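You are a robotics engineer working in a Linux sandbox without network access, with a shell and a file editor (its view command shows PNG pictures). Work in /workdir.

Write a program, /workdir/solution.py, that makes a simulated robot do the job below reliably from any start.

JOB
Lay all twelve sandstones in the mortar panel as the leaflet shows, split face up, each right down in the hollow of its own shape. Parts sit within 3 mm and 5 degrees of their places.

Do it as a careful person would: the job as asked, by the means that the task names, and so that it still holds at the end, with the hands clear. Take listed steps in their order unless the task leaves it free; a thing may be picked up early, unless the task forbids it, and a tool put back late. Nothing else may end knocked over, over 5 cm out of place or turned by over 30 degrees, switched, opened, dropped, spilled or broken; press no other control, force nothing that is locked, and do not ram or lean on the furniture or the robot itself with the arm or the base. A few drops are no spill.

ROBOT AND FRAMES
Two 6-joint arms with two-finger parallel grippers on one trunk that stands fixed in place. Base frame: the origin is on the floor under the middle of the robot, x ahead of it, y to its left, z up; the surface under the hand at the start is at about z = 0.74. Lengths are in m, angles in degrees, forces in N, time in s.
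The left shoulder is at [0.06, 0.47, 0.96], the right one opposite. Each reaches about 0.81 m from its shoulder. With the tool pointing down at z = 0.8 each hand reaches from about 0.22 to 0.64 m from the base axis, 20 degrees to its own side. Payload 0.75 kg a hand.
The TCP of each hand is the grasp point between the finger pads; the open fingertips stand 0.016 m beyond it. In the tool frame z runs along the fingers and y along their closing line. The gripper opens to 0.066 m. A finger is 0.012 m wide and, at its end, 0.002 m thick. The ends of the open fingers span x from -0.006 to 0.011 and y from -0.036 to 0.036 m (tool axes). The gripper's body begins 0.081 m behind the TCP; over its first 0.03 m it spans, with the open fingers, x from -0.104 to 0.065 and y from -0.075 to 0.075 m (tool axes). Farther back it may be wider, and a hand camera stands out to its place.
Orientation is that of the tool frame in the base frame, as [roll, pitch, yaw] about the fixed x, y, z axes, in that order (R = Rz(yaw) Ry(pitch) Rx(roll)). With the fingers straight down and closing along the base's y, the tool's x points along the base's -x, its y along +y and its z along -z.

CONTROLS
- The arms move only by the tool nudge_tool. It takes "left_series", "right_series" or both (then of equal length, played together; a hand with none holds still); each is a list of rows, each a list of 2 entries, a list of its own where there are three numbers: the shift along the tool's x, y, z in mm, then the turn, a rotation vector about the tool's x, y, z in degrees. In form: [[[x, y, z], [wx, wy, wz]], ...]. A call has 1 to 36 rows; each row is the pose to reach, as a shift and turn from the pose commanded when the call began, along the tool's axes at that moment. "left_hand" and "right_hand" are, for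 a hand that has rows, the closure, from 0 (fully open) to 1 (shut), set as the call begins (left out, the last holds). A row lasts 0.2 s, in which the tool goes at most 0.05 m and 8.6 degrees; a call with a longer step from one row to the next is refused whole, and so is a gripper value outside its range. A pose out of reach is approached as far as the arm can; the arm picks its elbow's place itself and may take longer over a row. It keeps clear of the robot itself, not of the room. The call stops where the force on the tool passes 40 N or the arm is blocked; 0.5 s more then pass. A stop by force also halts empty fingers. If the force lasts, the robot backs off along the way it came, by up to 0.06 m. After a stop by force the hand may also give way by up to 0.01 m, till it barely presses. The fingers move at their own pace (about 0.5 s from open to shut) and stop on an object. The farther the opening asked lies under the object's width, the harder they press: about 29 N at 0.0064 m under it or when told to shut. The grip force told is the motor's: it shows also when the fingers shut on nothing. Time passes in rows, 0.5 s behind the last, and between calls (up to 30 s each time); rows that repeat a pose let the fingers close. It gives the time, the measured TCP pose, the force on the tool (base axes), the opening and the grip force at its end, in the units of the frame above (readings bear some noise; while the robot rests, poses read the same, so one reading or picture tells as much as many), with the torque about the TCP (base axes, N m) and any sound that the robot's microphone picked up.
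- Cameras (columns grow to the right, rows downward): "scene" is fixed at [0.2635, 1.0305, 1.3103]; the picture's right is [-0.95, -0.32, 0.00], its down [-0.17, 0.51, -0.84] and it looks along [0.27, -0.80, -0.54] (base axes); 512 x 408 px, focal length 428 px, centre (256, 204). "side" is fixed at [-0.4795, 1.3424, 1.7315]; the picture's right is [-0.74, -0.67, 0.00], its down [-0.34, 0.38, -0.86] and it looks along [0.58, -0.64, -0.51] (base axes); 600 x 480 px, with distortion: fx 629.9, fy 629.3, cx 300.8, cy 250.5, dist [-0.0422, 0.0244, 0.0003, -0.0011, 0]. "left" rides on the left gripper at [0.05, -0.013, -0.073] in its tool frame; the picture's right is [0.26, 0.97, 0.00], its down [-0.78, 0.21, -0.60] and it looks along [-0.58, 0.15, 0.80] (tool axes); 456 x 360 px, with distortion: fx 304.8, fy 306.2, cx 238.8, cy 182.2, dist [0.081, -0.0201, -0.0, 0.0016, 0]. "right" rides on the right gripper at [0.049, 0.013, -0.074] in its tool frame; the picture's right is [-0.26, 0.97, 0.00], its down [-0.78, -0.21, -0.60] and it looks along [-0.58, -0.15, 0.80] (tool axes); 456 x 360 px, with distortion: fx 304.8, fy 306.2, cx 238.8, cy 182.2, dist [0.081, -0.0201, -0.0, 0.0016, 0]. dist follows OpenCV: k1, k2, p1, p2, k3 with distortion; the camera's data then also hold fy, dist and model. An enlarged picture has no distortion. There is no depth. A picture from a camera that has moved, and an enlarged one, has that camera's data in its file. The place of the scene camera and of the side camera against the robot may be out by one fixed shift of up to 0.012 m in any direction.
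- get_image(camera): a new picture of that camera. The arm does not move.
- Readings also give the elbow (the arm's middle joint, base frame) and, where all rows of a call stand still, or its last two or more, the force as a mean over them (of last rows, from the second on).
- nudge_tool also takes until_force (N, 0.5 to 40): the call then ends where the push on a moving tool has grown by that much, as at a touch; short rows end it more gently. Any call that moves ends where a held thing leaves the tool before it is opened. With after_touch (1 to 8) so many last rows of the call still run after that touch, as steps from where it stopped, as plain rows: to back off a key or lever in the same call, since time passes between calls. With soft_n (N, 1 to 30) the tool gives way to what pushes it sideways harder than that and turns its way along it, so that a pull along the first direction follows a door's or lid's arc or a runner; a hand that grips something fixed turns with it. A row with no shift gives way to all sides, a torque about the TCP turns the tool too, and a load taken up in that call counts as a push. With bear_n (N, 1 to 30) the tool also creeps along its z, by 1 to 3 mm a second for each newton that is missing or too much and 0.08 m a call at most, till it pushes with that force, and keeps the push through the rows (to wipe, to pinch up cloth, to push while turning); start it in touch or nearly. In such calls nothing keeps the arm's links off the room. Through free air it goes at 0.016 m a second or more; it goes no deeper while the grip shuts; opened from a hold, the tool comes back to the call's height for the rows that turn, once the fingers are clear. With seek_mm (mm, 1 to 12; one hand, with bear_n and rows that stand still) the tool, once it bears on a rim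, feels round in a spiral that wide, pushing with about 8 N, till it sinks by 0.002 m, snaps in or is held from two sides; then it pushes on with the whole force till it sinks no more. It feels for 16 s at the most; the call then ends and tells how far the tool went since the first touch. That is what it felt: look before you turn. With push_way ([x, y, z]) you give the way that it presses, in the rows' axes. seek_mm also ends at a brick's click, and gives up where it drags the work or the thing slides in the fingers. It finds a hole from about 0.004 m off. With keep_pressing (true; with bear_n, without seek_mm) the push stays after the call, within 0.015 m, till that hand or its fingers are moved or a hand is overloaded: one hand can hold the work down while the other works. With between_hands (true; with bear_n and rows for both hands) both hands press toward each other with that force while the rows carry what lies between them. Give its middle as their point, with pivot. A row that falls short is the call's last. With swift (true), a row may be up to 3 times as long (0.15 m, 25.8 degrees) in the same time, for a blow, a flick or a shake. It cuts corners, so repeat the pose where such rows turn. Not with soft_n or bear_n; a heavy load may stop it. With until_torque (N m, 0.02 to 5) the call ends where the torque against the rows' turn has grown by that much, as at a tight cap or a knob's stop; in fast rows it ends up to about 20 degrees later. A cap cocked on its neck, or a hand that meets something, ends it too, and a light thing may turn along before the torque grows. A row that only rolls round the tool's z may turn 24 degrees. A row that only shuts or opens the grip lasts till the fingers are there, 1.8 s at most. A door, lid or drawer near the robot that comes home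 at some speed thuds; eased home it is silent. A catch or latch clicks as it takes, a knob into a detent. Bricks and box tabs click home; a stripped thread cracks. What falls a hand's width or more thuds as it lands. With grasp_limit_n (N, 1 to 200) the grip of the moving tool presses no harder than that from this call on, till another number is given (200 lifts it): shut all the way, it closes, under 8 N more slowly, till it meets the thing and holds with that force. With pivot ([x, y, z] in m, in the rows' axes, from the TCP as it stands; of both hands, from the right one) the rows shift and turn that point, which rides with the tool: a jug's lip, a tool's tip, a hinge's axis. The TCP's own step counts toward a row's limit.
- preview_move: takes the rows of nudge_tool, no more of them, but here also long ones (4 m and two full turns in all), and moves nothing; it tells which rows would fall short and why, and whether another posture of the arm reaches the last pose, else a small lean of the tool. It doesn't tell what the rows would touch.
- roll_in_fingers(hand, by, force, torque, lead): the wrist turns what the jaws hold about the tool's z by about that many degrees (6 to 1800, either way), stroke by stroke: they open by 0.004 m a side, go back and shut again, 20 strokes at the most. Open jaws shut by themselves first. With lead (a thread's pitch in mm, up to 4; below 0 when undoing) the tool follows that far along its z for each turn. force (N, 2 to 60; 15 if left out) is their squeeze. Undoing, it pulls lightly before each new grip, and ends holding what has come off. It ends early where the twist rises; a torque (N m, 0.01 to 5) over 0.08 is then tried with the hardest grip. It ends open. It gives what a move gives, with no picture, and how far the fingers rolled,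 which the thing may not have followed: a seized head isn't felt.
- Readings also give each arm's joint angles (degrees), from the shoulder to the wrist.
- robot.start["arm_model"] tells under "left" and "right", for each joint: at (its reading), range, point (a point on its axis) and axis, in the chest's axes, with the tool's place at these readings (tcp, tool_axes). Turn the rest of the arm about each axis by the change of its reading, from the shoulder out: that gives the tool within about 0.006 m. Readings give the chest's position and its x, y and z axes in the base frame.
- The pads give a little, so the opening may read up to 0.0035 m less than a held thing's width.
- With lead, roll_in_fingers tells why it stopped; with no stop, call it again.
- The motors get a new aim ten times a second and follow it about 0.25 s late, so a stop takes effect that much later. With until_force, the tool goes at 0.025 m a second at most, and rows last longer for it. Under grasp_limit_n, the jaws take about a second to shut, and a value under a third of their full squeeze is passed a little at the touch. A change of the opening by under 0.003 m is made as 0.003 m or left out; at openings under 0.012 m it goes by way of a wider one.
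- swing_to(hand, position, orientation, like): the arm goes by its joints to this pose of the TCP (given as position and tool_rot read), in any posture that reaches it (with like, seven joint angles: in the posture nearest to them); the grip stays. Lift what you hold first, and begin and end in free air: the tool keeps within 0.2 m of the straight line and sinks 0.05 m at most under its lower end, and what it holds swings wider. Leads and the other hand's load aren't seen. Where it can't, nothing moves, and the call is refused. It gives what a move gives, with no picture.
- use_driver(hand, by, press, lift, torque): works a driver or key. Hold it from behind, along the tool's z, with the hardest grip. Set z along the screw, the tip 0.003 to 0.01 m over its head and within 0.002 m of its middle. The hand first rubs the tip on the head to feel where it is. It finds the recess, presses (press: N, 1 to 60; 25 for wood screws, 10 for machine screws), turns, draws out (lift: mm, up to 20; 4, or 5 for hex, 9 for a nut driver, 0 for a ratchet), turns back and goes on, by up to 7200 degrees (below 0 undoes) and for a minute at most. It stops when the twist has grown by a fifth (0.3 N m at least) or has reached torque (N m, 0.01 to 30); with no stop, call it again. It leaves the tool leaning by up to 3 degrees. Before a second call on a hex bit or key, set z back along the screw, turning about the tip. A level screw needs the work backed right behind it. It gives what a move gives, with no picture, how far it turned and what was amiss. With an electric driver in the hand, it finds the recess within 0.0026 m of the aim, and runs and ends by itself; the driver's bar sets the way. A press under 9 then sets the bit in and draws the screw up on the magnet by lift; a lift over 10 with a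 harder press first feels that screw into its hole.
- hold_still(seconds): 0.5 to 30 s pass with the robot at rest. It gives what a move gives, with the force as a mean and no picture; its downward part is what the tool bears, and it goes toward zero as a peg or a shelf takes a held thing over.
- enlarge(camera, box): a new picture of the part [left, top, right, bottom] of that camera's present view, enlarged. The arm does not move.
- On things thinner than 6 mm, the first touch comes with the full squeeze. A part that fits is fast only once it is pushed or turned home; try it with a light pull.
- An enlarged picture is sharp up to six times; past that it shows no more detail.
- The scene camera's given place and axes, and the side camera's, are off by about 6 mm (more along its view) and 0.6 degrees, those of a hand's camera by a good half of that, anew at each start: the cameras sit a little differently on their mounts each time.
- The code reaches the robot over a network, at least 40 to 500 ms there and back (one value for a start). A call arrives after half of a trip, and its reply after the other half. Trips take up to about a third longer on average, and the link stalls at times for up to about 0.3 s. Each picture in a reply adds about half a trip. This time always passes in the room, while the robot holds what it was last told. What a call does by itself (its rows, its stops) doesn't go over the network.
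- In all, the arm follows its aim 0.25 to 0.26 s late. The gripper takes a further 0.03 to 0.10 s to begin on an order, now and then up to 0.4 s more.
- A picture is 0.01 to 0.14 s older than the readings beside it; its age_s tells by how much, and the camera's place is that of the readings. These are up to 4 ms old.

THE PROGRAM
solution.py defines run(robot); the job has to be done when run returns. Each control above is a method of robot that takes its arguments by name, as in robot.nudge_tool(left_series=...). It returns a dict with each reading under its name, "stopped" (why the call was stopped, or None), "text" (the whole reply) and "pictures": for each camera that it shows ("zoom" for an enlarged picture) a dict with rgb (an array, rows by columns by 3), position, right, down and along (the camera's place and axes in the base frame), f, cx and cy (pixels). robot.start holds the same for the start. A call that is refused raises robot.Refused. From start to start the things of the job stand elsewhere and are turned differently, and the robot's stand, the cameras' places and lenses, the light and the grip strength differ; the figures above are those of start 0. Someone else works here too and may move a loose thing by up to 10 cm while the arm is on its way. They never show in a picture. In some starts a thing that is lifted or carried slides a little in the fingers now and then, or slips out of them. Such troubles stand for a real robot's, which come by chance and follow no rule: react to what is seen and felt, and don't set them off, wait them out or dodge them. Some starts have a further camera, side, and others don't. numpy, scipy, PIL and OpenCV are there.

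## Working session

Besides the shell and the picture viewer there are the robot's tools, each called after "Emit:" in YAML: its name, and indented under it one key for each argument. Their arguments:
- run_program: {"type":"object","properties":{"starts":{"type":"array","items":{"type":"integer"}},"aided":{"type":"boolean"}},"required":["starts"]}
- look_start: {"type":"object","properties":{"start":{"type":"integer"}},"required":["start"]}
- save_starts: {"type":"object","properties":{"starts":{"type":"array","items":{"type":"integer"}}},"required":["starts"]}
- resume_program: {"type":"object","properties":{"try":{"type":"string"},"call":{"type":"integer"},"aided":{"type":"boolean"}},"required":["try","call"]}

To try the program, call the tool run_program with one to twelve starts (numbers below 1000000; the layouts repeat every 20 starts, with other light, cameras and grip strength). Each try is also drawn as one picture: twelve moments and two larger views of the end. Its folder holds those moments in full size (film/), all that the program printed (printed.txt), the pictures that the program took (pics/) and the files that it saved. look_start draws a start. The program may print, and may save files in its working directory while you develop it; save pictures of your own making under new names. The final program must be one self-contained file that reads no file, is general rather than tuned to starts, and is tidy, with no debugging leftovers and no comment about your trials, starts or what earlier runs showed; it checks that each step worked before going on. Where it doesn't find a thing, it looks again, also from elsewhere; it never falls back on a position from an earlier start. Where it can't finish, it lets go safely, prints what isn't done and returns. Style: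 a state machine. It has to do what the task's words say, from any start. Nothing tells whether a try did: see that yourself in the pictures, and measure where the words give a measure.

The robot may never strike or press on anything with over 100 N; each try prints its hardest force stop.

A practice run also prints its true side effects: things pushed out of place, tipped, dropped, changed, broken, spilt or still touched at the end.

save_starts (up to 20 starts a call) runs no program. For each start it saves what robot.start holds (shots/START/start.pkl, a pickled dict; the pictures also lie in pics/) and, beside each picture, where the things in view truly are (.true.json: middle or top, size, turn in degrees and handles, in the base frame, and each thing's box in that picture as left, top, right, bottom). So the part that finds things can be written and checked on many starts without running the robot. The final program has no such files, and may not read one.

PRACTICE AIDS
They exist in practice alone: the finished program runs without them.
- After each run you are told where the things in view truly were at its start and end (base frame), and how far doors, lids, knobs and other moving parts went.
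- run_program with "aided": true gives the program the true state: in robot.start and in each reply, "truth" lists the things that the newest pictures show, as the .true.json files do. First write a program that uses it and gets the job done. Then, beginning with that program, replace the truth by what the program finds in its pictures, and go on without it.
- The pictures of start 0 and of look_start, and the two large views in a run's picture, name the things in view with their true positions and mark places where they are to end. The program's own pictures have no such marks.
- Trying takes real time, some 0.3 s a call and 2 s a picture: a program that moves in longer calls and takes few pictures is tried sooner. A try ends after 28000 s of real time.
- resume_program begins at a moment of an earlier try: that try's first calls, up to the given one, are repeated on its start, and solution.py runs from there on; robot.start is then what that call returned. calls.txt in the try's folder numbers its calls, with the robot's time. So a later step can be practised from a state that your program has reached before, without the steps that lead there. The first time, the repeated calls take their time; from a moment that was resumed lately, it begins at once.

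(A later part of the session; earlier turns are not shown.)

```bash
cd /workdir; grep -n -E "^-- (inspect|pick|plan|search|push|set_down|recover|check )|pre |found|seat|grip|!!" runs/025_start54/notes.txt | sed -n 55,330p | cut -c1-150
```

```text
196:   seat 0 0.92 0.90 98 col 1.2 [ 1.   0.4  0.2  0.3  0.1 -0.5] top 0.1
198:-- inspect 1 left t=664
201:   found 1 0.87 [388.6 415.3 751.2] yaw -87 tilt 0
202:-- plan 1 left t=676
203:-- pick 1 left t=676
204:   grip left p0 a0 h16 cost 0.0 lay 0.066 [-11.1  19.5 124.3   1.9  36.3  76.7]
206:   pre 0.96 0.95 40 col 4.6 [-0.1 -0.4 -0.2 -0.8  1.   0.3]
207:-- inspect 1 left t=685
210:   found 1 0.82 [389.6 414.7 751.1] yaw -87 tilt 3
211:-- plan 1 left t=696
212:-- pick 1 left t=696
213:   grip left p0 a0 h16 cost 0.0 lay 0.066 [  -9.8   19.6  124.     1.9   36.5 -101.5]
215:   pre 0.94 0.91 63 col 4.4 [-0.3  0.5  0.  -0.2 -1.1 -0.7]
216:-- inspect 1 left t=704
219:   found 1 0.84 [388.9 415.6 750.9] yaw -87 tilt 0
220:-- plan 1 left t=718
221:-- pick 1 left t=718
222:   grip left p16 a0 h16 cost 0.4 lay 0.066 [ -0.8  19.7 126.1 -25.5  36.8 109.9]
224:   pre 0.90 0.85 48 col 4.3 [ 0.  -1.  -0.4 -0.   1.  -0.2]
225:-- inspect 1 left t=725
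228:   found 1 0.91 [389.8 414.9 752.2] yaw -87 tilt 0
229:-- plan 1 left t=737
230:-- pick 1 left t=737
231:   grip left p-16 a0 h16 cost 0.4 lay 0.066 [  0.3  20.1 125.6 -25.2  37.2 -69.3]
233:   pre 0.98 0.97 43 col 4.1 [ 0.1 -0.1 -0.2  0.4 -1.1 -1.4]
234:-- inspect 1 left t=748
237:   found 1 0.83 [389.3 415.1 752.1] yaw -87 tilt 0
238:-- plan 1 left t=760
239:-- pick 1 left t=760
240:   grip left p16 a0 h16 cost 0.4 lay 0.066 [ -19.2   22.4  120.4   23.2   45.1 -127. ]
242:   pre 0.95 0.93 47 col 2.9 [-0.  -0.3 -0.1  1.5 -0.5 -1.5]
256:-- check 1 left t=801
261:   seat 1 0.87 0.83 93 col 0.5 [ 0.8 -0.4 -0.1  1.1  0.6 -1.5] top -1.0
263:-- inspect 2 left t=811
266:   found 2 0.95 [517.9 428.2 751.8] yaw -11 tilt 0
267:-- plan 2 left t=822
268:-- pick 2 left t=822
269:   grip left p8 a-6 h16 cost 0.4 lay 0.066 [ -6.   31.4 101.6   0.5  39.2   7.2]
271:   pre 0.97 0.95 46 col 2.1 [-0.  -0.1  0.1 -0.5  0.3 -0.9]
285:-- check 2 left t=879
290:   seat 2 0.91 0.91 116 col 3.0 [ 0.2 -1.1 -0.4  0.7  0.4 -0.7] top 0.5
292:-- inspect 3 left t=891
295:   found 3 0.82 [ 406.3 -164.1  752. ] yaw -115 tilt 0
296:-- plan 3 right t=908
297:-- pick 3 right t=908
298:   grip right p0 a0 h11 cost 0.0 fetch 0.066 [ 40.9  36.4  92.8   0.   52.2 154.6]
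300:   pre 0.96 0.94 60 col 0.5 [-0.4 -0.9  0.2  1.7  0.3 -0.3]
307:-- set_down 3 right t=928
313:-- inspect 3 right t=947
316:   found 3 0.73 [ 319.5 -128.1  741. ] yaw -90 tilt 4
317:-- plan 3 left t=971
318:-- pick 3 left t=971
319:   grip left p35 a-6 h17 cost 2.4 lay 0.066 [-61.2  53.6  69.  -38.9  29.5  60.6]
321:   pre 0.82 0.81 47 col 4.0 [ 0.4  0.8 -0.8 -0.6  1.   0.4]
322:-- inspect 3 left t=978
325:   found 3 0.72 [ 320.3 -126.2  742.2] yaw -91 tilt 0
326:-- plan 3 left t=997
327:-- pick 3 left t=997
328:   grip left p-30 a-7 h17 cost 2.0 lay 0.066 [ -62.1   55.1   62.7  -21.6   38.  -135.1]
330:   pre 0.96 0.93 40 col 4.4 [-0.  -0.   0.   0.1 -0.8  0.2]
331:-- inspect 3 left t=1008
334:   found 3 0.75 [ 319.7 -126.3  742. ] yaw -90 tilt 1
335:-- plan 3 left t=1028
336:-- pick 3 left t=1028
337:   grip left p44 a0 h18 cost 3.4 lay 0.066 [-60.9  53.2  72.7 -54.3  24.9  76.3]
339:   pre 0.94 0.93 45 col 3.9 [-0.3 -0.4 -0.2 -0.7  0.4 -0.9]
340:-- inspect 3 left t=1041
343:   found 3 0.80 [ 320.5 -126.2  743.2] yaw -90 tilt 0
344:-- plan 3 left t=1059
345:-- pick 3 left t=1059
346:   grip left p35 a-6 h17 cost 2.4 lay 0.066 [-61.9  54.   66.1 -29.6  32.8  52.1]
348:   pre 0.88 0.85 47 col 4.8 [ 0.  -0.4 -0.4  0.   0.2 -1.8]
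349:-- inspect 3 left t=1067
352:   found 3 0.82 [ 321.  -126.5  741.1] yaw -91 tilt 2
353:-- plan 3 left t=1085
354:-- pick 3 left t=1085
355:   grip left p-30 a-7 h17 cost 2.0 lay 0.066 [ -62.1   55.4   62.4  -21.6   38.1 -135.1]
357:   pre 0.95 0.92 40 col 3.6 [-0.  -0.   0.1 -0.1 -1.4  0.7]
358:-- inspect 3 left t=1102
361:   found 3 0.74 [ 320.3 -126.4  742.6] yaw -90 tilt 0
362:-- plan 3 left t=1116
363:-- pick 3 left t=1116
364:   grip left p24 a-7 h17 cost 1.4 lay 0.066 [-63.7  59.   51.8 -12.6  48.7  35.2]
366:   pre 0.82 0.75 52 col 4.0 [ 0.  -0.8 -0.2  0.7  0.5 -1.1]
367:-- inspect 3 left t=1123
370:   found 3 0.74 [ 320.1 -126.8  741.5] yaw -90 tilt 0
371:-- plan 3 left t=1138
372:-- pick 3 left t=1138
373:   grip right p40 a6 h17 cost 3.1 lay 0.066 [  37.3   28.8  125.3   92.1   31.8 -138.9]
375:   pre 0.90 0.88 48 col 1.4 [-0.4  0.4  0.  -0.3 -0.4 -1.8]
389:-- check 3 right t=1192
394:   seat 3 0.85 0.82 86 col 0.6 [-0.2  0.5  0.3  0.   0.1 -1. ] top -0.7
396:-- inspect 4 right t=1207
399:   found 4 0.84 [ 540.4 -301.8  751.7] yaw 20 tilt 0
400:-- plan 4 right t=1218
401:-- pick 4 right t=1218
402:   grip right p0 a0 h11 cost 0.0 fetch 0.066 [19.  44.5 76.7  0.  60.2 -2.5]
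404:   pre 0.96 0.95 39 col 3.7 [-0.   0.1 -0.2  0.   0.6 -0.7]
405:-- inspect 4 right t=1226
408:   found 4 0.87 [ 541.2 -301.9  752.1] yaw 20 tilt 1
409:-- plan 4 right t=1236
410:-- pick 4 right t=1236
411:   grip right p-16 a0 h12 cost 0.4 fetch 0.066 [19.  58.1 51.2 -0.1 88.2 -2.2]
413:   pre 0.94 0.91 39 col 2.1 [-0.   0.1 -0.1  0.1  1.3 -1.5]
420:-- set_down 4 right t=1254
426:-- inspect 4 right t=1277
429:   found 4 0.87 [320.9  26.8 739.3] yaw -91 tilt 0
430:-- plan 4 left t=1296
431:-- pick 4 left t=1296
432:   grip left p0 a0 h16 cost 0.0 lay 0.066 [-60.7  46.6  74.2   1.9  59.4  30.8]
434:   pre 0.92 0.92 54 col 0.9 [ 0.  -0.6  0.3  0.3  0.4 -0.4]
448:-- check 4 left t=1340
453:   seat 4 0.84 0.76 86 col 1.7 [ 0.7  0.6  0.  -1.7 -0.9 -0.9] top -0.4
455:-- inspect 5 left t=1350
458:   found 5 0.91 [ 345.2 -349.4  739.1] yaw 151 tilt 0
459:-- plan 5 right t=1364
460:-- pick 5 right t=1364
461:   grip right p0 a0 h16 cost 0.0 fetch 0.066 [ 22.4  18.9 130.    0.   32.5  50.3]
463:   pre 0.94 0.93 42 col 1.3 [-0.  -0.1 -0.  -1.9  0.8 -0.2]
470:-- set_down 5 right t=1386
476:-- inspect 5 right t=1409
479:   found 5 0.89 [320.  -48.4 741.5] yaw 90 tilt 3
480:-- plan 5 left t=1428
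481:-- pick 5 left t=1428
482:   grip left p0 a0 h16 cost 0.0 lay 0.066 [ -64.    60.1   46.7    1.9   73.4 -152.6]
484:   pre 0.97 0.94 42 col 3.7 [-0.   0.2  0.2 -0.4 -0.5 -0.6]
485:-- inspect 5 left t=1446
488:   found 5 0.81 [321.5 -47.8 740.9] yaw 90 tilt 0
489:-- plan 5 left t=1457
490:-- pick 5 left t=1457
491:   grip left p0 a0 h16 cost 0.0 lay 0.066 [-64.3  62.1  42.7   1.9  75.3  26.8]
493:   pre 0.96 0.95 42 col 1.3 [ 0.   0.   0.  -0.3 -0.1 -0.4]
507:-- check 5 left t=1508
512:   seat 5 0.94 0.93 108 col 0.8 [ 0.1  0.9  0.2 -1.3  1.  -1.4] top -0.6
514:-- inspect 6 left t=1518
517:   found 6 0.78 [396.3 567.4 752.5] yaw -118 tilt 0
518:-- plan 6 left t=1530
519:-- pick 6 left t=1530
520:   grip left p0 a0 h16 cost 0.0 lay 0.066 [ 14.6  20.9 121.3   1.9  38.  133.3]
522:   pre 0.96 0.94 49 col 3.5 [-0.2 -0.4 -0.  -0.5  0.8 -1.1]
523:-- inspect 6 left t=1547
526:   found 6 0.80 [396.3 567.1 752.2] yaw -118 tilt 2
527:-- plan 6 left t=1556
528:-- pick 6 left t=1556
529:   grip left p0 a0 h16 cost 0.0 lay 0.066 [ 15.3  21.7 119.8   1.9  38.6 -46.1]
531:   pre 0.92 0.88 55 col 3.4 [-0.3  0.7 -0.5  0.5 -0.4 -0.7]
545:-- check 6 left t=1604
550:   seat 6 0.86 0.81 82 col 1.6 [ 0.1  0.4  0.8  0.4  0.6 -1.4] top -1.2
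552:-- inspect 7 left t=1614
555:   found 7 0.86 [662.2 417.5 751.1] yaw -15 tilt 4
556:-- plan 7 left t=1629
557:-- pick 7 left t=1629
558:   grip left p16 a0 h16 cost 0.4 lay 0.066 [-6.6 52.2 62.   3.2 49.8  9.6]
560:   pre 0.97 0.96 36 col 1.9 [-0.1  0.   0.3 -0.5  0.1 -1.5]
574:-- check 7 left t=1676
579:   seat 7 0.92 0.90 94 col 1.4 [-0.1 -1.2  0.2 -0.1 -0.9 -1.3] top -0.6
581:-- inspect 8 left t=1689
584:-- search 8 right t=1706
588:   found 8 0.86 [ 466.1 -256.5  752.5] yaw 149 tilt 1
589:-- inspect 8 right t=1720
592:   found 8 0.93 [ 466.2 -254.8  751.2] yaw 148 tilt 0
593:-- plan 8 right t=1730
594:-- pick 8 right t=1730
595:   grip right p0 a0 h11 cost 0.0 fetch 0.066 [  27.9   36.4   93.     0.    52.  -122.1]
597:   pre 0.98 0.97 44 col 1.8 [-0.1 -0.1 -0.1  1.3  1.7  0.3]
604:-- set_down 8 right t=1746
610:-- inspect 8 right t=1767
613:   found 8 0.83 [320.7  23.8 741.2] yaw 90 tilt 1
614:-- plan 8 left t=1793
615:-- pick 8 left t=1793
616:   grip left p0 a0 h16 cost 0.0 lay 0.066 [ -60.3   45.8   75.3    1.9   59.  -149.3]
618:   pre 0.97 0.95 44 col 3.6 [ 0.  -0.  -0.  -1.1  0.3 -0.5]
619:-- inspect 8 left t=1799
622:   found 8 0.85 [320.9  23.6 741.5] yaw 90 tilt 0
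623:-- plan 8 left t=1809
624:-- pick 8 left t=1809
625:   grip left p0 a0 h16 cost 0.0 lay 0.066 [-60.9  46.9  73.1   1.9  60.1  30. ]
627:   pre 0.98 0.96 45 col 1.8 [-0.1 -0.  -0.1  0.7 -0.4 -0.4]
641:-- check 8 left t=1857
646:   seat 8 0.94 0.93 120 col 1.4 [-0.5  0.1  0.4 -0.9  0.2 -1.5] top -1.1
648:-- inspect 9 left t=1866
651:   found 9 0.86 [532.6 531.1 752.1] yaw 87 tilt 2
652:-- plan 9 left t=1877
653:-- pick 9 left t=1877
654:   grip left p0 a0 h16 cost 0.0 lay 0.066 [  6.8  38.2  87.9   1.9  54.  -79.4]
656:   pre 0.95 0.94 44 col 2.7 [-0.1 -0.2  0.1 -1.6 -0.5 -0.6]
670:-- check 9 left t=1920
675:   seat 9 0.89 0.88 96 col 1.0 [ 2.  -1.7 -0.1  0.1  0.9 -0.6] top 1.1
677:-- inspect 10 left t=1929
680:   found 10 0.89 [ 583.7 -402.4  738.8] yaw 180 tilt 0
681:-- plan 10 right t=1942
682:-- pick 10 right t=1942
683:   grip right p-24 a12 h17 cost 2.2 lay 0.066 [   9.    35.5  101.6  -11.4   21.  -162.3]
685:   pre 0.88 0.88 39 col 3.0 [ 0.   0.1 -0.3  1.9  1.1 -1. ]
699:-- check 10 right t=2007
704:   seat 10 0.92 0.91 104 col 0.6 [-0.7  0.5 -0.3 -1.4  0.4 -1.4] top -0.8
706:-- inspect 11 right t=2024
709:   found 11 0.75 [675.7 554.5 750.4] yaw -118 tilt 17
710:-- plan 11 left t=2048
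711:-- pick 11 left t=2048
712:   grip left p44 a0 h18 s-8 r0 cost 6.0 fetch 0.066 [ -5.   66.4  40.6  42.1  68.5 -66.3]
714:   pre 0.87 0.86 51 col 0.8 [ 0.1 -0.9 -1.   1.6  0.3 -0.9]
721:-- set_down 11 left t=2070
727:-- inspect 11 left t=2093
730:   found 11 0.90 [296.3 205.8 739.5] yaw -90 tilt 0
731:-- plan 11 left t=2105
732:-- pick 11 left t=2105
733:   grip left p0 a0 h16 cost 0.0 lay 0.066 [ -48.6   23.5  120.3    1.9   36.4 -137.8]
735:   pre 0.97 0.96 41 col 4.4 [ 0.  -0.1 -0.   1.5 -0.4 -0. ]
736:-- inspect 11 left t=2114
739:   found 11 0.83 [296.4 205.8 740.4] yaw -90 tilt 2
740:-- plan 11 left t=2124
741:-- pick 11 left t=2124
742:   grip left p0 a0 h16 cost 0.0 lay 0.066 [-49.6  23.9 119.2   1.9  37.   41. ]
744:   pre 0.96 0.95 45 col 2.1 [-0.1 -0.2 -0.3 -0.4  0.3 -0.2]
758:-- check 11 left t=2176
763:   seat 11 0.90 0.87 96 col 0.3 [-1.1 -1.5 -0.2  0.4 -0.5 -0.8] top 0.5
774:   seat 0 0.88 0.87 89 col 0.8 [ 0.1 -1.1  0.   0.6  0.4 -1. ] top -0.2
775:   seat 1 0.84 0.80 102 col 0.5 [-0.3 -1.9 -0.2  1.5  0.3 -1.8] top -0.4
776:   seat 2 0.90 0.90 153 col 0.6 [ 0.8 -1.5 -0.6  0.8  0.8 -0.6] top 1.0
777:   seat 3 0.88 0.83 133 col 2.3 [-0.1 -2.1 -0.5  0.8  0.9 -1.8] top -0.8
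778:   seat 4 0.83 0.73 84 col 0.3 [-1.3  1.1  1.3 -1.4 -0.6 -1.5] top -0.6
779:   seat 5 0.93 0.86 98 col 3.2 [-0.6 -1.   0.  -1.3  0.7 -1.5] top -0.5
780:   seat 6 0.86 0.79 117 col 0.5 [ 0.  -0.3  0.3  0.6  0.7 -1. ] top -0.8
781:   seat 7 0.86 0.84 140 col 0.1 [ 0.3 -1.5  0.2  0.  -0.4 -1.2] top -0.2
782:   seat 8 0.86 0.78 115 col 0.4 [-2.1 -0.7  0.4 -1.1  0.   0.3] top 1.8
783:   seat 9 0.89 0.85 93 col 2.2 [-1.2 -2.2 -0.5  0.6  0.  -0.8] top 1.0
784:   seat 10 0.89 0.88 158 col 0.6 [-1.9 -1.1 -0.2 -0.9  0.1 -1. ] top 0.6
785:   seat 11 0.88 0.86 137 col 1.3 [-0.8 -2.7  0.1  0.6 -0.3 -0.5] top 1.3
```

```bash
cd /workdir; grep -n "def face_error" -B22 -A22 src/c_vision.py; grep -n "def find_grey" -A18 src/d_arm.py; for r in runs/02[25]_*; do echo -n "$r pre: "; grep "   pre " $r/notes.txt | awk '{print $6}' | sort -n | tail -4 | tr '\n' ' '; echo -n " | seat: "; grep "   seat " $r/notes.txt | awk '{print $7}' | sort -n | tail -4 | tr '\n' ' '; echo; done
```

```text
260-    grey = image.mean(2, keepdims=True)
261-    channels = np.concatenate([grey, 2.0 * (image - grey)], 2)
262-    channels = cv2.GaussianBlur(channels, (0, 0), 0.6) - cv2.GaussianBlur(channels, (0, 0), 3.0)
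263-    dx, dy = (cv2.Sobel(channels, cv2.CV_32F, *order, scale=0.125) for order in ((1, 0), (0, 1)))
264-    xx, xy, yy = (cv2.GaussianBlur(v.sum(2), (0, 0), 0.8) for v in (dx * dx, dx * dy, dy * dy))
265-    known = cv2.erode(np.uint8(known), np.ones((3, 3), np.uint8))
266-    maps = []
267-    for angle in np.radians(np.arange(0, 180, 6)):
268-        c, s = float(np.cos(angle)), float(np.sin(angle))
269-        across = xx * c * c + 2 * xy * c * s + yy * s * s
270-        clear = (across - 6.0 * (xx + yy - across)) / (xx + yy + 0.025 ** 2)
271-        maps.append(cv2.GaussianBlur(np.maximum(clear, 0.0) * known, (0, 0), 0.8))
272-    return maps
273-
274-
275-def colour_error(colour, samples):
276-    """How far log colours (less the ribs' grey) are from a stone's; shade makes them warmer."""
277-    shade = samples.mean(-1) - TINTS[colour][2]
278-    hue = -np.diff(samples) - TINTS[colour][:2] + 0.08 * shade[..., None]
279-    return np.hypot(norm(hue, axis=-1) / 0.022, shade / np.where(shade < 0, 0.35, 0.15))
280-
281-
282:def face_error(stone, views, T):
283-    """The colour error of a stone's split face at pose T; up to about 2 is usual."""
284-    samples = np.concatenate([np.zeros((0, 3)), *(view.colours(apply(T, stone.face)) - view.grey for view in views)])
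285-    return colour_error(stone.colour, np.median(samples, axis=0)) if len(samples) >= 3 else np.inf
286-
287-
288-def outline_scores(stone, maps, box, yaws, cell):
289-    """How well a stone's outline matches the edge maps, for each yaw and each cell of a box."""
290-    left, top, width, height = box
291-    along = np.roll(stone.outline, -1, 0) - stone.outline
292-    points = (stone.outline[:, None] + np.linspace(0.1, 0.9, 5)[:, None] * along[:, None]).reshape(-1, 2)
293-    normals = np.repeat(np.degrees(np.arctan2(stone.sides[:, 1], stone.sides[:, 0])), 5)
294-    scores = np.zeros((len(yaws), height, width), np.float32)
295-    for score, yaw in zip(scores, yaws):
296-        cells = np.rint(points @ rot(Z, yaw)[:2, :2].T / cell).astype(int) + [left, top]
297-        for (x, y), normal in zip(cells, np.rint((normals + yaw) / 6).astype(int) % 30):
298-            score += maps[normal][y:y + height, x:x + width]
299-    return scores / len(points)
300-
301-
302-def stone_guesses(view, stones, z):
303-    """Poses at which stones match the patches of their colour, if their split faces are at height z."""
304-    cell, size, border, yaws = 0.002, 0.6, 32, np.arange(0, 360, 6)
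185:    def find_grey(self, sightings):
186-        """Take the colour of the mortar ribs as this camera's neutral grey."""
187-        ribs = np.concatenate([at_height(inset(stone.hollow, -HALF_RIB), 0.0) for stone in STONES])
188-        self.grey = np.median(np.concatenate([view.colours(apply(fit.pose, ribs)) for view, fit in sightings]), 0)
189-
190-    def pose_to_see(self, point, yaw, pitch, distance):
191-        """A tool pose from which the camera sees the point clear of the open fingers."""
192-        T = hand_pose((0.0, 0.0, 0.0), yaw, pitch)
193-        sight = self.mount[:3, 3] - FINGERTIPS + distance * unit(self.mount[:3, :3] @ [0.0, -0.1, 1.0])
194-        T[:3, 3] = point - T[:3, :3] @ sight
195-        return T
196-
197-
198-OFFSET_SPREAD = np.array([0.8, 0.8, 0.8, 2.0, 2.0, 3.5])
199-MOUNT_SPREAD = np.array([0.005, 0.005, 0.005, 0.004, 0.004, 0.004])
200-
201-
202-def calibrate(arms, sightings, panel):
203-    """Fit the joint offsets, the camera mounts and the panel's place to views of the panel.
runs/022_start29 pre: 2.3 2.3 2.6 2.8  | seat: 1.1 1.1 1.1 1.3 
runs/022_start30 pre: 1.5 1.6 1.8 1.8  | seat: 1.5 1.5 1.6 2.2 
runs/022_start31 pre: 2.9 3.2 3.4 10.5  | seat: 1.5 1.6 1.9 2.4 
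runs/022_start35 pre: 2.2 2.8 3.1 3.3  | seat: 1.5 1.8 1.9 2.2 
runs/022_start39 pre: 1.7 1.7 1.8 2.1  | seat: 1.3 1.3 2.0 2.5 
runs/022_start44 pre: 1.7 1.7 1.8 1.9  | seat: 1.2 1.2 1.3 1.3 
runs/022_start46 pre: 2.8 2.9 3.0 17.4  | seat: 1.5 1.5 1.7 2.1 
runs/022_start47 pre: 2.4 2.7 3.4 8.9  | seat: 1.4 1.4 1.8 1.8 
runs/022_start52 pre: 2.6 2.7 4.3 5.9  | seat: 1.5 1.6 2.1 2.6 
runs/022_start68 pre: 2.2 2.3 2.8 4.0  | seat: 1.4 1.5 1.5 1.6 
runs/025_start36 pre: 2.8 3.1 3.3 3.4  | seat: 1.9 2.0 2.1 2.3 
runs/025_start37 pre: 1.7 1.8 2.1 2.3  | seat: 1.0 1.3 1.3 1.5 
runs/025_start40 pre: 1.9 2.0 2.2 4.4  | seat: 1.4 1.5 1.6 2.3 
runs/025_start41 pre: 1.6 2.0 2.3 8.3  | seat: 0.8 1.0 1.2 1.4 
runs/025_start42 pre: 2.2 2.4 2.4 3.1  | seat: 1.3 1.4 1.5 1.9 
runs/025_start43 pre: 2.5 2.6 3.2 19.0  | seat: 1.6 1.7 2.0 2.4 
runs/025_start45 pre: 2.1 2.2 2.4 2.7  | seat: 1.5 1.5 1.6 1.7 
runs/025_start53 pre: 3.1 3.2 3.4 3.5  | seat: 2.2 2.3 2.5 2.6 
runs/025_start54 pre: 4.4 4.4 4.6 4.8  | seat: 2.2 2.3 3.0 3.2 
runs/025_start55 pre: 1.9 2.4 2.5 3.4  | seat: 1.6 1.7 1.7 1.7 
runs/025_start67 pre: 2.1 2.1 2.2 2.3  | seat: 1.2 1.3 1.3 1.6 
runs/025_start88 pre: 1.6 1.6 1.6 1.9  | seat: 0.8 0.8 0.9 1.7 
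```

```bash
cd /workdir; cat src/a_geometry.py
```

```text
"""Lay twelve sandstones in the mortar panel, in the order and places of the leaflet.

Panel and stones are located by fitting their drawings to the edges in the pictures.  The
panel is also the target on which the arms and hand cameras are calibrated.  A state machine
(class Job) fetches, lays and checks one stone after the other.
Lengths are in m and angles in degrees unless a name says otherwise; poses are 4x4 matrices.
"""
import collections
import copy
import functools
import itertools

import cv2
import numpy as np
from scipy.ndimage import gaussian_filter1d
from scipy.optimize import least_squares
from scipy.spatial.transform import Rotation

# ---------------------------------------------------------------------------------------------
# Poses
# ---------------------------------------------------------------------------------------------

X, Y, Z = np.eye(3)
inv, norm = np.linalg.inv, np.linalg.norm


def pose(R=None, p=(0.0, 0.0, 0.0)):
    T = np.eye(4)
    if R is not None:
        T[:3, :3] = R
    T[:3, 3] = p
    return T


def shift(x=0.0, y=0.0, z=0.0):
    return pose(p=(x, y, z))


def rot(axis, angle):
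    return cv2.Rodrigues(np.radians(angle) * axis)[0]


def turn(axis, angle):
    return pose(rot(axis, angle))


def twist_pose(v):
    """Pose of a rotation vector (rad) followed by a shift."""
    return pose(cv2.Rodrigues(np.asarray(v[:3], float))[0], v[3:])


def pose_twist(T):
    return np.r_[Rotation.from_matrix(T[:3, :3]).as_rotvec(), T[:3, 3]]


def apply(T, points):
    return np.asarray(points) @ T[:3, :3].T + T[:3, 3]


def unit(v):
    return v / np.maximum(norm(v, axis=-1, keepdims=True), 1e-12)


def wrap(angle):
    return (angle + 180.0) % 360.0 - 180.0


def yaw_of(T):
    return np.degrees(np.arctan2(T[1, 0] - T[0, 1], T[0, 0] + T[1, 1]))


def tilt_of(T):
    return np.degrees(np.arccos(np.clip(T[2, 2], -1.0, 1.0)))


def flat(x, y, z, yaw):
    return pose(rot(Z, yaw), (x, y, z))


def levelled(T, z=None):
    return flat(T[0, 3], T[1, 3], T[2, 3] if z is None else z, yaw_of(T))


def raised(T, height):
    return shift(z=height) @ T


def about(point, T):
    """The motion T carried out about a point instead of the origin."""
    return shift(*point) @ T @ shift(*-np.asarray(point))


def weights(turn_deg, shift_m):
    """Information matrix of a pose, from the spread of its turns and shifts."""
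    spread = np.r_[np.radians(np.broadcast_to(turn_deg, 3)), np.broadcast_to(shift_m, 3)]
    return np.diag(spread ** -2.0)


def inward_normals(outline):
    along = unit(np.roll(outline, -1, 0) - outline)
    return np.c_[-along[:, 1], along[:, 0]]


def inset(outline, by):
    """Convex, counter-clockwise outline with every side moved inward."""
    n = inward_normals(outline)
    m = np.roll(n, 1, 0)
    return outline + by * (n + m) / (1.0 + (n * m).sum(1))[:, None]


def at_height(outline, z):
    return np.c_[outline, np.full(len(outline), z)]


def rectangle(half_x, half_y):
    return np.array([[-half_x, -half_y], [half_x, -half_y], [half_x, half_y], [-half_x, half_y]])


# ---------------------------------------------------------------------------------------------
# The panel and its stones, as the leaflet draws them
# ---------------------------------------------------------------------------------------------
# Panel frame: origin in the middle of the plane of the mortar ribs, label on the -y side.
# Stone frame: origin in the centre of the underside, axes as the panel's once it is laid.

TABLE_Z = 0.74
BOARD_HEIGHT = 0.012
PANEL_HEIGHT = 0.026
RIB_Z = TABLE_Z + PANEL_HEIGHT
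HOLLOW_DEPTH = 0.013
PANEL_OUTLINE = rectangle(0.176, 0.1025)
FIELD = rectangle(0.162, 0.0885)
HALF_RIB, HALF_JOINT, SPLIT_RISE = 0.003, 0.006, 0.0006
BED_JOINTS_MM = (88.5, 29.5, -20.5, -88.5)
CROSS_JOINTS_MM = (  # per row: x of each joint at the row's upper and lower side
    ((-71.6, -84.2), (-14.8, 2.9), (106.4, 90.2)),
    ((-100.9, -85.1), (22.0, 6.2), (69.1, 87.3)),
    ((-52.4, -69.4), (-4.2, 10.3), (94.2, 82.0)))
LEAFLET_ROWS = (  # steps 2 to 4: colour and thickness (mm) of each stone
    (("brown", 26), ("yellow", 24), ("beige", 25), ("orange", 26)),
    (("beige", 25), ("red", 26), ("yellow", 24), ("cream", 25)),
    (("orange", 24), ("cream", 25), ("brown", 26), ("yellow", 24)))
TINTS = {  # log of red over green, green over blue and brightness, against the grey of the ribs
    "brown": (0.18, 0.22, -0.59), "yellow": (0.14, 0.48, -0.18), "beige": (0.09, 0.21, -0.2),
    "orange": (0.31, 0.42, -0.4), "red": (0.4, 0.19, -0.52), "cream": (0.04, 0.145, 0.02)}


class Edges:
    """Points along the straight edges of a drawing, with the edges' directions."""

    def __init__(self):
        self.points, self.along = np.zeros((0, 3)), np.zeros((0, 3))
        self.faces, self.kind = np.zeros((0, 2, 3)), np.zeros(0, int)

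    def add(self, a, b, faces, kind, spacing):
        """faces: the outward normals of the two faces that meet in the edge."""
        count = max(2, int(round(norm(b - a) / spacing)))
        t = (np.arange(count)[:, None] + 0.75) / (count + 0.5)
        self.points = np.r_[self.points, a + t * (b - a)]
        self.along = np.r_[self.along, np.tile(unit(b - a), (count, 1))]
        self.faces = np.r_[self.faces, np.tile(faces, (count, 1, 1))]
        self.kind = np.r_[self.kind, np.full(count, kind)]


RIB_EDGE, FRAME_EDGE, TOP_EDGE, FOOT_EDGE, CORNER_EDGE, FINGER_EDGE = range(6)


class Prism:
    """Upright convex body over an outline."""

    def __init__(self, outline, low, high):
        self.outline = outline
        self.foot, self.top = at_height(outline, low), at_height(outline, high)
        self.corners = np.r_[self.foot, self.top]
        self.sides = -at_height(inward_normals(outline), 0.0)
        self.planes = np.r_[self.sides, [Z, -Z]]
        self.offsets = np.r_[(self.sides * self.foot).sum(1), high, -low]

    def distance(self, T, points):
        """About how far the points lie outside the body at pose T (negative: inside)."""
        return (apply(inv(T), points) @ self.planes.T - self.offsets).max(-1)

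    def rim(self, count):
        """So many points along each of the body's top edges."""
        return np.concatenate([np.linspace(a, b, count) for a, b in zip(self.top, np.roll(self.top, -1, 0))])

    def moved_by(self, change):
        """How far a change of the body's pose moves its corners, at most."""
        return norm(apply(change, self.corners) - self.corners, axis=1).max()

    def hides(self, T, eye, points, margin):
        """Which points the body at pose T hides from the eye."""
        to_body = inv(T)
        eye = apply(to_body, eye)
        rate = (apply(to_body, points) - eye) @ self.planes.T
        rate[abs(rate) < 1e-9] = 1e-9
        t = (self.offsets + margin - self.planes @ eye) / rate
        enter = np.where(rate < 0, t, 0.0).max(1)
        leave = np.where(rate > 0, t, 1.0).min(1)
        return enter < np.minimum(leave, 1.0)


class Stone(Prism):
    def __init__(self, row, column, cell, colour, thickness):
        outline = inset(cell, HALF_JOINT)
        moments = cv2.moments(np.float32(outline * 1000))
        centre = np.array([moments["m10"], moments["m01"]]) / moments["m00"] / 1000
        self.row, self.colour, self.height = row, colour, thickness
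        self.name = f"{colour} stone (row {row + 1}, place {column + 1})"
        super().__init__(outline - centre, 0.0, self.height)
        self.seat = shift(*centre, -HOLLOW_DEPTH)
        self.hollow = inset(cell, HALF_RIB)
        self.width = np.ptp(outline[:, 1])
        self.mid_y = (self.outline[:, 1].min() + self.outline[:, 1].max()) / 2
        self.grip_span = self.outline[[0, 3], 0].max() + 0.012, self.outline[[1, 2], 0].min() - 0.012
        self.radius = norm(self.outline, axis=1).max()
        self.mass = 2300.0 * moments["m00"] * 1e-6 * thickness
        self.face = at_height(np.concatenate([self.outline * share for share in (0.2, 0.45, 0.7)]), thickness)
        self.edges = Edges()
        for k, side in enumerate(self.sides):
            n = (k + 1) % 4
            self.edges.add(self.top[k], self.top[n], (side, Z), TOP_EDGE, 0.005)
            self.edges.add(self.foot[k], self.foot[n], (side, -Z), FOOT_EDGE, 0.005)
            self.edges.add(self.foot[n], self.top[n], (side, self.sides[n]), CORNER_EDGE, 0.005)


def draw_stones():
    stones = []
    for row, (joints, kinds) in enumerate(zip(CROSS_JOINTS_MM, LEAFLET_ROWS)):
        upper, lower = BED_JOINTS_MM[row:row + 2]
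        ends = [(FIELD[0, 0] * 1000,) * 2, *joints, (FIELD[1, 0] * 1000,) * 2]
        for column, (colour, thickness) in enumerate(kinds):
            left, right = ends[column:column + 2]
            cell = [[left[1], lower], [right[1], lower], [right[0], upper], [left[0], upper]]
            stones.append(Stone(row, column, np.array(cell) / 1000, colour, thickness / 1000 + SPLIT_RISE))
    return stones


STONES = draw_stones()


class Panel(Prism):
    def __init__(self):
        super().__init__(PANEL_OUTLINE, -PANEL_HEIGHT, 0.0)
        self.edges = Edges()
        for stone in STONES:
            rim = at_height(stone.hollow, 0.0)
            for k, wall in enumerate(at_height(inward_normals(stone.hollow), 0.0)):
                self.edges.add(rim[k], rim[(k + 1) % 4], (wall, Z), RIB_EDGE, 0.008)
        border = at_height(inset(FIELD, -0.0008), 0.0)
        for k, side in enumerate(self.sides):
            n = (k + 1) % 4
            self.edges.add(border[n], border[k], (Z, Z), RIB_EDGE, 0.008)
            self.edges.add(self.top[k], self.top[n], (side, Z), FRAME_EDGE, 0.008)
            self.edges.add(self.foot[k], self.foot[n], (side, -Z), FOOT_EDGE, 0.012)


PANEL = Panel()


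def over_panel(panel, point, margin=0.005):
    return PANEL.distance(panel, [[*point[:2], RIB_Z]])[0] < margin
```

```bash
cd /workdir; ls runs/025_start54/dbg | head -80; cat dev/sh.py; grep -n "def colours" -B30 -A12 src/c_vision.py | head -120
```

```text
000_bare.jpg
001_panel_v31.jpg
002_found_v34.jpg
003_found_v35.jpg
004_found_v36.jpg
005_found_v37.jpg
006_pre_v38.jpg
007_hold_v39.jpg
008_hold_v40.jpg
009_found_v41.jpg
010_found_v42.jpg
011_found_v43.jpg
012_found_v44.jpg
013_pre_v45.jpg
014_hold_v46.jpg
015_hold_v47.jpg
016_found_v48.jpg
017_found_v49.jpg
018_found_v50.jpg
019_found_v51.jpg
020_found_v52.jpg
021_found_v53.jpg
022_pre_v54.jpg
023_hold_v55.jpg
024_hold_v56.jpg
025_hold_v57.jpg
026_found_v59.jpg
027_found_v58.jpg
028_pre_v60.jpg
029_hold_v61.jpg
030_hold_v62.jpg
031_panel_v62.jpg
032_panel_v63.jpg
033_panel_v64.jpg
034_seat_v63.jpg
035_seat_v64.jpg
036_found_v65.jpg
037_found_v66.jpg
038_pre_v67.jpg
039_found_v69.jpg
040_found_v68.jpg
041_pre_v70.jpg
042_found_v72.jpg
043_found_v71.jpg
044_pre_v73.jpg
045_found_v75.jpg
046_found_v74.jpg
047_pre_v76.jpg
048_found_v78.jpg
049_found_v77.jpg
050_pre_v79.jpg
051_hold_v80.jpg
052_hold_v81.jpg
053_panel_v81.jpg
054_panel_v82.jpg
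055_panel_v83.jpg
056_seat_v82.jpg
057_seat_v83.jpg
058_found_v84.jpg
059_found_v85.jpg
060_pre_v86.jpg
061_hold_v87.jpg
062_hold_v88.jpg
063_panel_v88.jpg
064_panel_v89.jpg
065_panel_v90.jpg
066_seat_v89.jpg
067_seat_v90.jpg
068_found_v92.jpg
069_found_v91.jpg
070_pre_v93.jpg
071_hold_v94.jpg
072_hold_v95.jpg
073_found_v96.jpg
074_found_v97.jpg
075_pre_v98.jpg
076_found_v99.jpg
077_found_v100.jpg
078_pre_v101.jpg
079_found_v103.jpg
import sys,glob,cv2,numpy as np
# sh.py run n1 n2 ... : montage of dbg overlays by index
d=sys.argv[1]; ims=[]
for a in sys.argv[2:]:
    fs=sorted(glob.glob(f'/workdir/runs/{d}/dbg/{int(a):03d}_*')) if a.isdigit() else sorted(glob.glob(f'/workdir/runs/{d}/dbg/*_{a}.jpg'))
    for f in fs:
        im=cv2.imread(f); h,w=im.shape[:2]; k=640/w; im=cv2.resize(im,(640,int(h*k)),interpolation=cv2.INTER_AREA); c=np.zeros((506,640,3),np.uint8); c[:min(506,im.shape[0])]=im[:506]
        cv2.putText(c,f.split('/')[-1][:-4],(4,16),0,.55,(0,255,255),1); ims.append(c)
n=3 if len(ims)>4 else 2
while len(ims)%n: ims.append(np.zeros_like(ims[0]))
cv2.imwrite('/workdir/view/sh.jpg',np.vstack([np.hstack(ims[i:i+n]) for i in range(0,len(ims),n)]),[1,90])
15-        self.camera = self.told
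16-        self.clear = np.ones(self.rgb.shape[:2], np.uint8)
17-
18-    @property
19-    def eye(self):
20-        return self.camera[:3, 3]
21-
22-    @functools.cached_property
23-    def grain(self):
24-        """How strong an edge the picture's noise usually feigns."""
25-        slope = cv2.Sobel(cv2.GaussianBlur(self.log, (0, 0), 0.7, sigmaY=2.0), cv2.CV_32F, 1, 0, ksize=1, scale=1.25)
26-        return float(np.median(colour_change(slope - cv2.GaussianBlur(slope, (0, 0), 3.5))))
27-
28-    def project(self, points):
29-        c = apply(inv(self.camera), points)
30-        return self.centre + self.f * c[..., :2] / np.maximum(c[..., 2:], 1e-3)
31-
32-    def sample(self, image, pixels):
33-        pixels = np.float32(pixels)
34-        grid = pixels.reshape(-1, pixels.shape[-2], 2)
35-        values = cv2.remap(image, grid, None, cv2.INTER_LINEAR, borderMode=cv2.BORDER_REPLICATE)
36-        return values.reshape(pixels.shape[:-1] + image.shape[2:])
37-
38-    def shows(self, pixels, border=2):
39-        """Which pixels lie in the picture and are not behind the fingers."""
40-        height, width = self.clear.shape
41-        column, row = np.rint(np.clip(pixels, -1, 1e4)).astype(int).T
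42-        inside = (column >= border) & (column < width - border) & (row >= border) & (row < height - border)
43-        return inside & (self.clear[np.clip(row, 0, height - 1), np.clip(column, 0, width - 1)] > 0)
44-
45:    def colours(self, points):
46-        """Log colours of those of the points that are in view."""
47-        pixels = self.project(points)
48-        return self.sample(self.log, pixels)[self.shows(pixels)]
49-
50-    def from_above(self, corner, size, z, cell):
51-        """The plane at height z as a map (rows along y), and where that map is known."""
52-        plane = np.array([[cell, 0, corner[0]], [0, cell, corner[1]], [0, 0, z], [0, 0, 1]])
53-        lens = np.array([[self.f, 0, self.centre[0]], [0, self.f, self.centre[1]], [0, 0, 1]])
54-        H = lens @ inv(self.camera)[:3] @ plane
55-        shape = tuple(int(round(s / cell)) for s in size)
56-        flags = cv2.INTER_LINEAR | cv2.WARP_INVERSE_MAP
57-        fine = H @ np.array([[0.5, 0, -0.25], [0, 0.5, -0.25], [0, 0, 1]])
```

```bash
cd /workdir; python dev/sh.py 025_start54 36 38 41 50 75 78
```

```text
(no output)
```

View /workdir/view/sh.jpg

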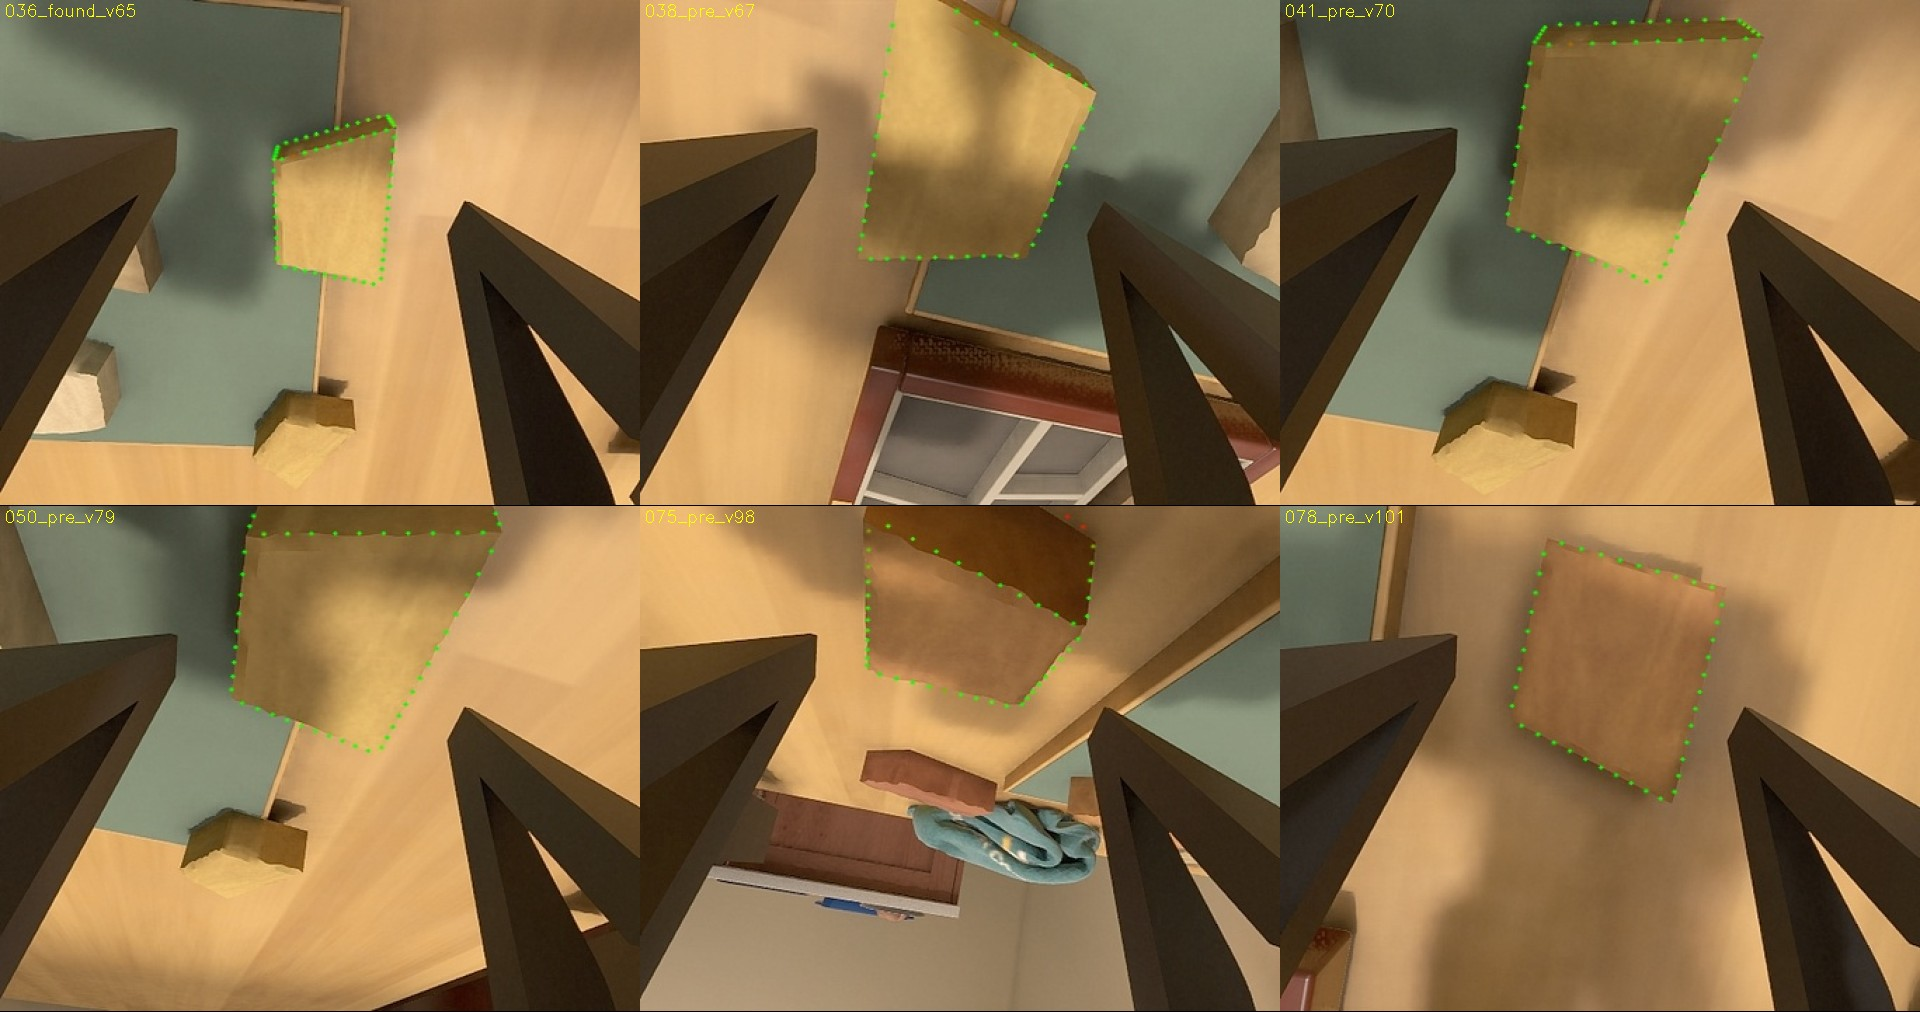

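```bash
cd /workdir; for r in runs/0[12][0-9]_*; do [ -f $r/notes.txt ] && grep -h "   pre " $r/notes.txt | awk -v r=$r '($6>3.5 || $3<0.6) && $5=="col" {print r, $0}'; done | sort -k7 -n | cut -c1-120 | tail -80
```

```text
runs/022_start47    pre 0.64 0.57 67 col 0.4 [-0.8 -0.9  0.   1.   0.8  3.9]
runs/011_start6    pre 0.62 0.52 56 col 0.5 [-0.   0.4  1.4  0.3 -0.2  0.3]
runs/010_start0    pre 0.67 0.59 44 col 1.0 [-0.3  0.7  0.9 -0.6 -2.4 -2.7]
runs/011_start13    pre 0.65 0.59 37 col 1.1 [ 0.1 -0.  -2.9 -4.9  0.8 -0.2]
runs/011_start7    pre 0.80 0.56 44 col 1.1 [-0.1  0.2 -0.5 -2.3 -0.4 -0.3]
runs/023_start68    pre 0.64 0.56 39 col 1.2 [-0.1 -0.1 -0.1  0.4 -0.4 -0.1]
runs/011_start1    pre 0.76 0.57 31 col 1.3 [-0.   0.3 -0.7 -5.5  0.3 -2.6]
runs/021_start48    pre 0.69 0.59 39 col 1.5 [-0.1  0.   0.1 -0.5 -0.3 -0. ]
runs/011_start6    pre 0.59 0.43 40 col 1.6 [ 0.  -0.1  1.1  0.1  0.  -1. ]
runs/010_start0    pre 0.65 0.53 51 col 1.7 [-0.2 -0.6  0.2  1.3  3.1  3. ]
runs/010_start2    pre 0.37 0.32 61 col 1.7 [-0.6 -0.1 -2.1  4.1 -2.9 -4.8]
runs/011_start8    pre 0.59 0.47 44 col 1.8 [ 0.2  0.2  4.4 -0.4 -3.2  4.1]
runs/022_start52    pre 0.58 0.44 32 col 2.0 [ 0.1 -0.1  0.5  1.2 -0.5 -1.6]
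runs/010_start2    pre 0.55 0.50 45 col 2.1 [ 0.   1.3 -1.8  4.7  7.6  0.5]
runs/011_start7    pre 0.75 0.54 43 col 2.3 [-0.2  0.5  1.9 -6.8  3.5 -0.1]
runs/011_start13    pre 0.64 0.57 56 col 2.4 [-0.2  0.2  0.2  5.9 -1.8  0.3]
runs/010_start0    pre 0.58 0.52 43 col 2.5 [ 0.1 -1.5  2.2 -3.  -1.8  0.5]
runs/011_start7    pre 0.66 0.32 35 col 2.6 [-0.2 -0.3 -4.3  6.1  4.4 -2. ]
runs/011_start14    pre 0.87 0.85 45 col 3.6 [-0.2 -0.2  0.3 -2.7 -0.4  1.2]
runs/011_start7    pre 0.88 0.87 60 col 3.6 [-0.3 -0.8  0.5  1.4  2.3 -0.3]
runs/025_start54    pre 0.95 0.92 40 col 3.6 [-0.  -0.   0.1 -0.1 -1.4  0.7]
runs/025_start54    pre 0.97 0.95 44 col 3.6 [ 0.  -0.  -0.  -1.1  0.3 -0.5]
runs/011_start13    pre 0.80 0.75 36 col 3.7 [-0.1 -0.3  0.4 -0.8 -0.1  0.2]
runs/011_start7    pre 0.66 0.41 41 col 3.7 [ 0.2  0.   4.5 -2.4 -6.5 -0.3]
runs/015_start16    pre 0.97 0.96 44 col 3.7 [ 0.   0.1  0.1 -0.4 -1.3 -0.3]
runs/025_start54    pre 0.96 0.95 39 col 3.7 [-0.   0.1 -0.2  0.   0.6 -0.7]
runs/025_start54    pre 0.97 0.94 42 col 3.7 [-0.   0.2  0.2 -0.4 -0.5 -0.6]
runs/011_start13    pre 0.84 0.80 39 col 3.8 [ 0.1  0.2  1.   1.3 -0.4 -0.7]
runs/021_start25    pre 0.96 0.95 42 col 3.9 [-0.1 -0.3  0.1 -1.7  0.   0.5]
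runs/025_start54    pre 0.94 0.93 45 col 3.9 [-0.3 -0.4 -0.2 -0.7  0.4 -0.9]
runs/021_start25    pre 0.94 0.93 38 col 4.0 [-0.   0.  -0.3  1.3 -0.4 -0.4]
runs/022_start68    pre 0.93 0.92 40 col 4.0 [-0.1  0.2 -0.1  0.4  1.  -0.8]
runs/025_start54    pre 0.82 0.75 52 col 4.0 [ 0.  -0.8 -0.2  0.7  0.5 -1.1]
runs/025_start54    pre 0.82 0.81 47 col 4.0 [ 0.4  0.8 -0.8 -0.6  1.   0.4]
runs/017_start20    pre 0.97 0.94 44 col 4.1 [-0.   0.  -0.   0.7  0.6 -0.1]
runs/021_start25    pre 0.97 0.95 40 col 4.1 [-0.1 -0.1 -0.3  1.1  0.4 -0.2]
runs/021_start25    pre 0.98 0.97 40 col 4.1 [-0.   0.   0.  -0.6 -0.1 -0.4]
runs/021_start48    pre 0.98 0.96 44 col 4.1 [-0.1 -0.1  0.  -0.4  2.   0.3]
runs/025_start54    pre 0.98 0.97 43 col 4.1 [ 0.1 -0.1 -0.2  0.4 -1.1 -1.4]
runs/022_start52    pre 0.94 0.92 44 col 4.3 [-0.1  0.   0.1 -1.5  1.6 -0.8]
runs/025_start54    pre 0.90 0.85 48 col 4.3 [ 0.  -1.  -0.4 -0.   1.  -0.2]
runs/025_start40    pre 0.20 0.04 45 col 4.4 [0.1 0.  1.2 0.  7.7 2.7]
runs/025_start54    pre 0.94 0.91 63 col 4.4 [-0.3  0.5  0.  -0.2 -1.1 -0.7]
runs/025_start54    pre 0.96 0.93 40 col 4.4 [-0.  -0.   0.   0.1 -0.8  0.2]
runs/025_start54    pre 0.97 0.96 41 col 4.4 [ 0.  -0.1 -0.   1.5 -0.4 -0. ]
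runs/010_start0    pre 0.23 0.22 47 col 4.5 [-0.1 -0.1  2.8  3.9  0.6 -0.1]
runs/025_start54    pre 0.96 0.95 40 col 4.6 [-0.1 -0.4 -0.2 -0.8  1.   0.3]
runs/011_start13    pre 0.62 0.59 32 col 4.8 [-0.1  0.   2.9  0.3 -2.4  1.9]
runs/025_start54    pre 0.88 0.85 47 col 4.8 [ 0.  -0.4 -0.4  0.   0.2 -1.8]
runs/021_start32    pre 0.25 0.16 53 col 5.4 [-0.3 -0.1 -0.5 -0.6  3.7  3. ]
runs/022_start52    pre 0.11 0.05 41 col 5.9 [-0.  -0.   0.5 -2.6  0.  -0.1]
runs/011_start4    pre 0.47 0.47 39 col 6.4 [-0.2  0.1  2.4  3.8  2.5  1.2]
runs/021_start34    pre 0.18 0.16 40 col 6.8 [ 0.1 -0.1  2.8 -8.3 -0.7  0.1]
runs/025_start41    pre 0.22 0.09 40 col 8.3 [-0.   0.2 -0.4  1.5 -1.3  0.3]
runs/014_start18    pre 0.39 0.27 46 col 8.6 [-0.   0.  -1.  -2.2  4.7  2.1]
runs/022_start47    pre 0.08 0.03 43 col 8.9 [ 0.   0.  -0.8 -2.2 -0.7 -1. ]
runs/022_start31    pre 0.05 0.05 42 col 10.5 [-0.1  0.1 -0.3 -1.6  2.  -0. ]
runs/011_start6    pre 0.52 0.46 67 col 12.4 [-0.1  0.2  1.5 -2.1  0.8 -0.5]
runs/021_start27    pre 0.07 0.04 43 col 12.5 [ 0.  -0.  -0.1 -1.9 -0.8  0.2]
runs/015_start12    pre 0.16 0.03 42 col 16.7 [-0.  -0.   0.  -3.8  1.8 -0.3]
runs/011_start7    pre 0.55 0.52 57 col 17.1 [-0.1  0.1 -1.8  3.9 -1.2  2.3]
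runs/022_start46    pre 0.09 0.05 40 col 17.4 [-0.1 -0.1  0.8 -4.4  5.9  0.1]
runs/025_start43    pre 0.20 0.20 56 col 19.0 [ 0.1 -0.1 -1.5  8.  -3.9  3.1]
runs/011_start5    pre 0.42 0.40 43 col 20.6 [-0.   0.1  1.5  2.8  1.9 -1.1]
runs/011_start14    pre 0.59 0.54 36 col 29.9 [-0.   0.2 -1.4  0.9  4.1 -1. ]
```

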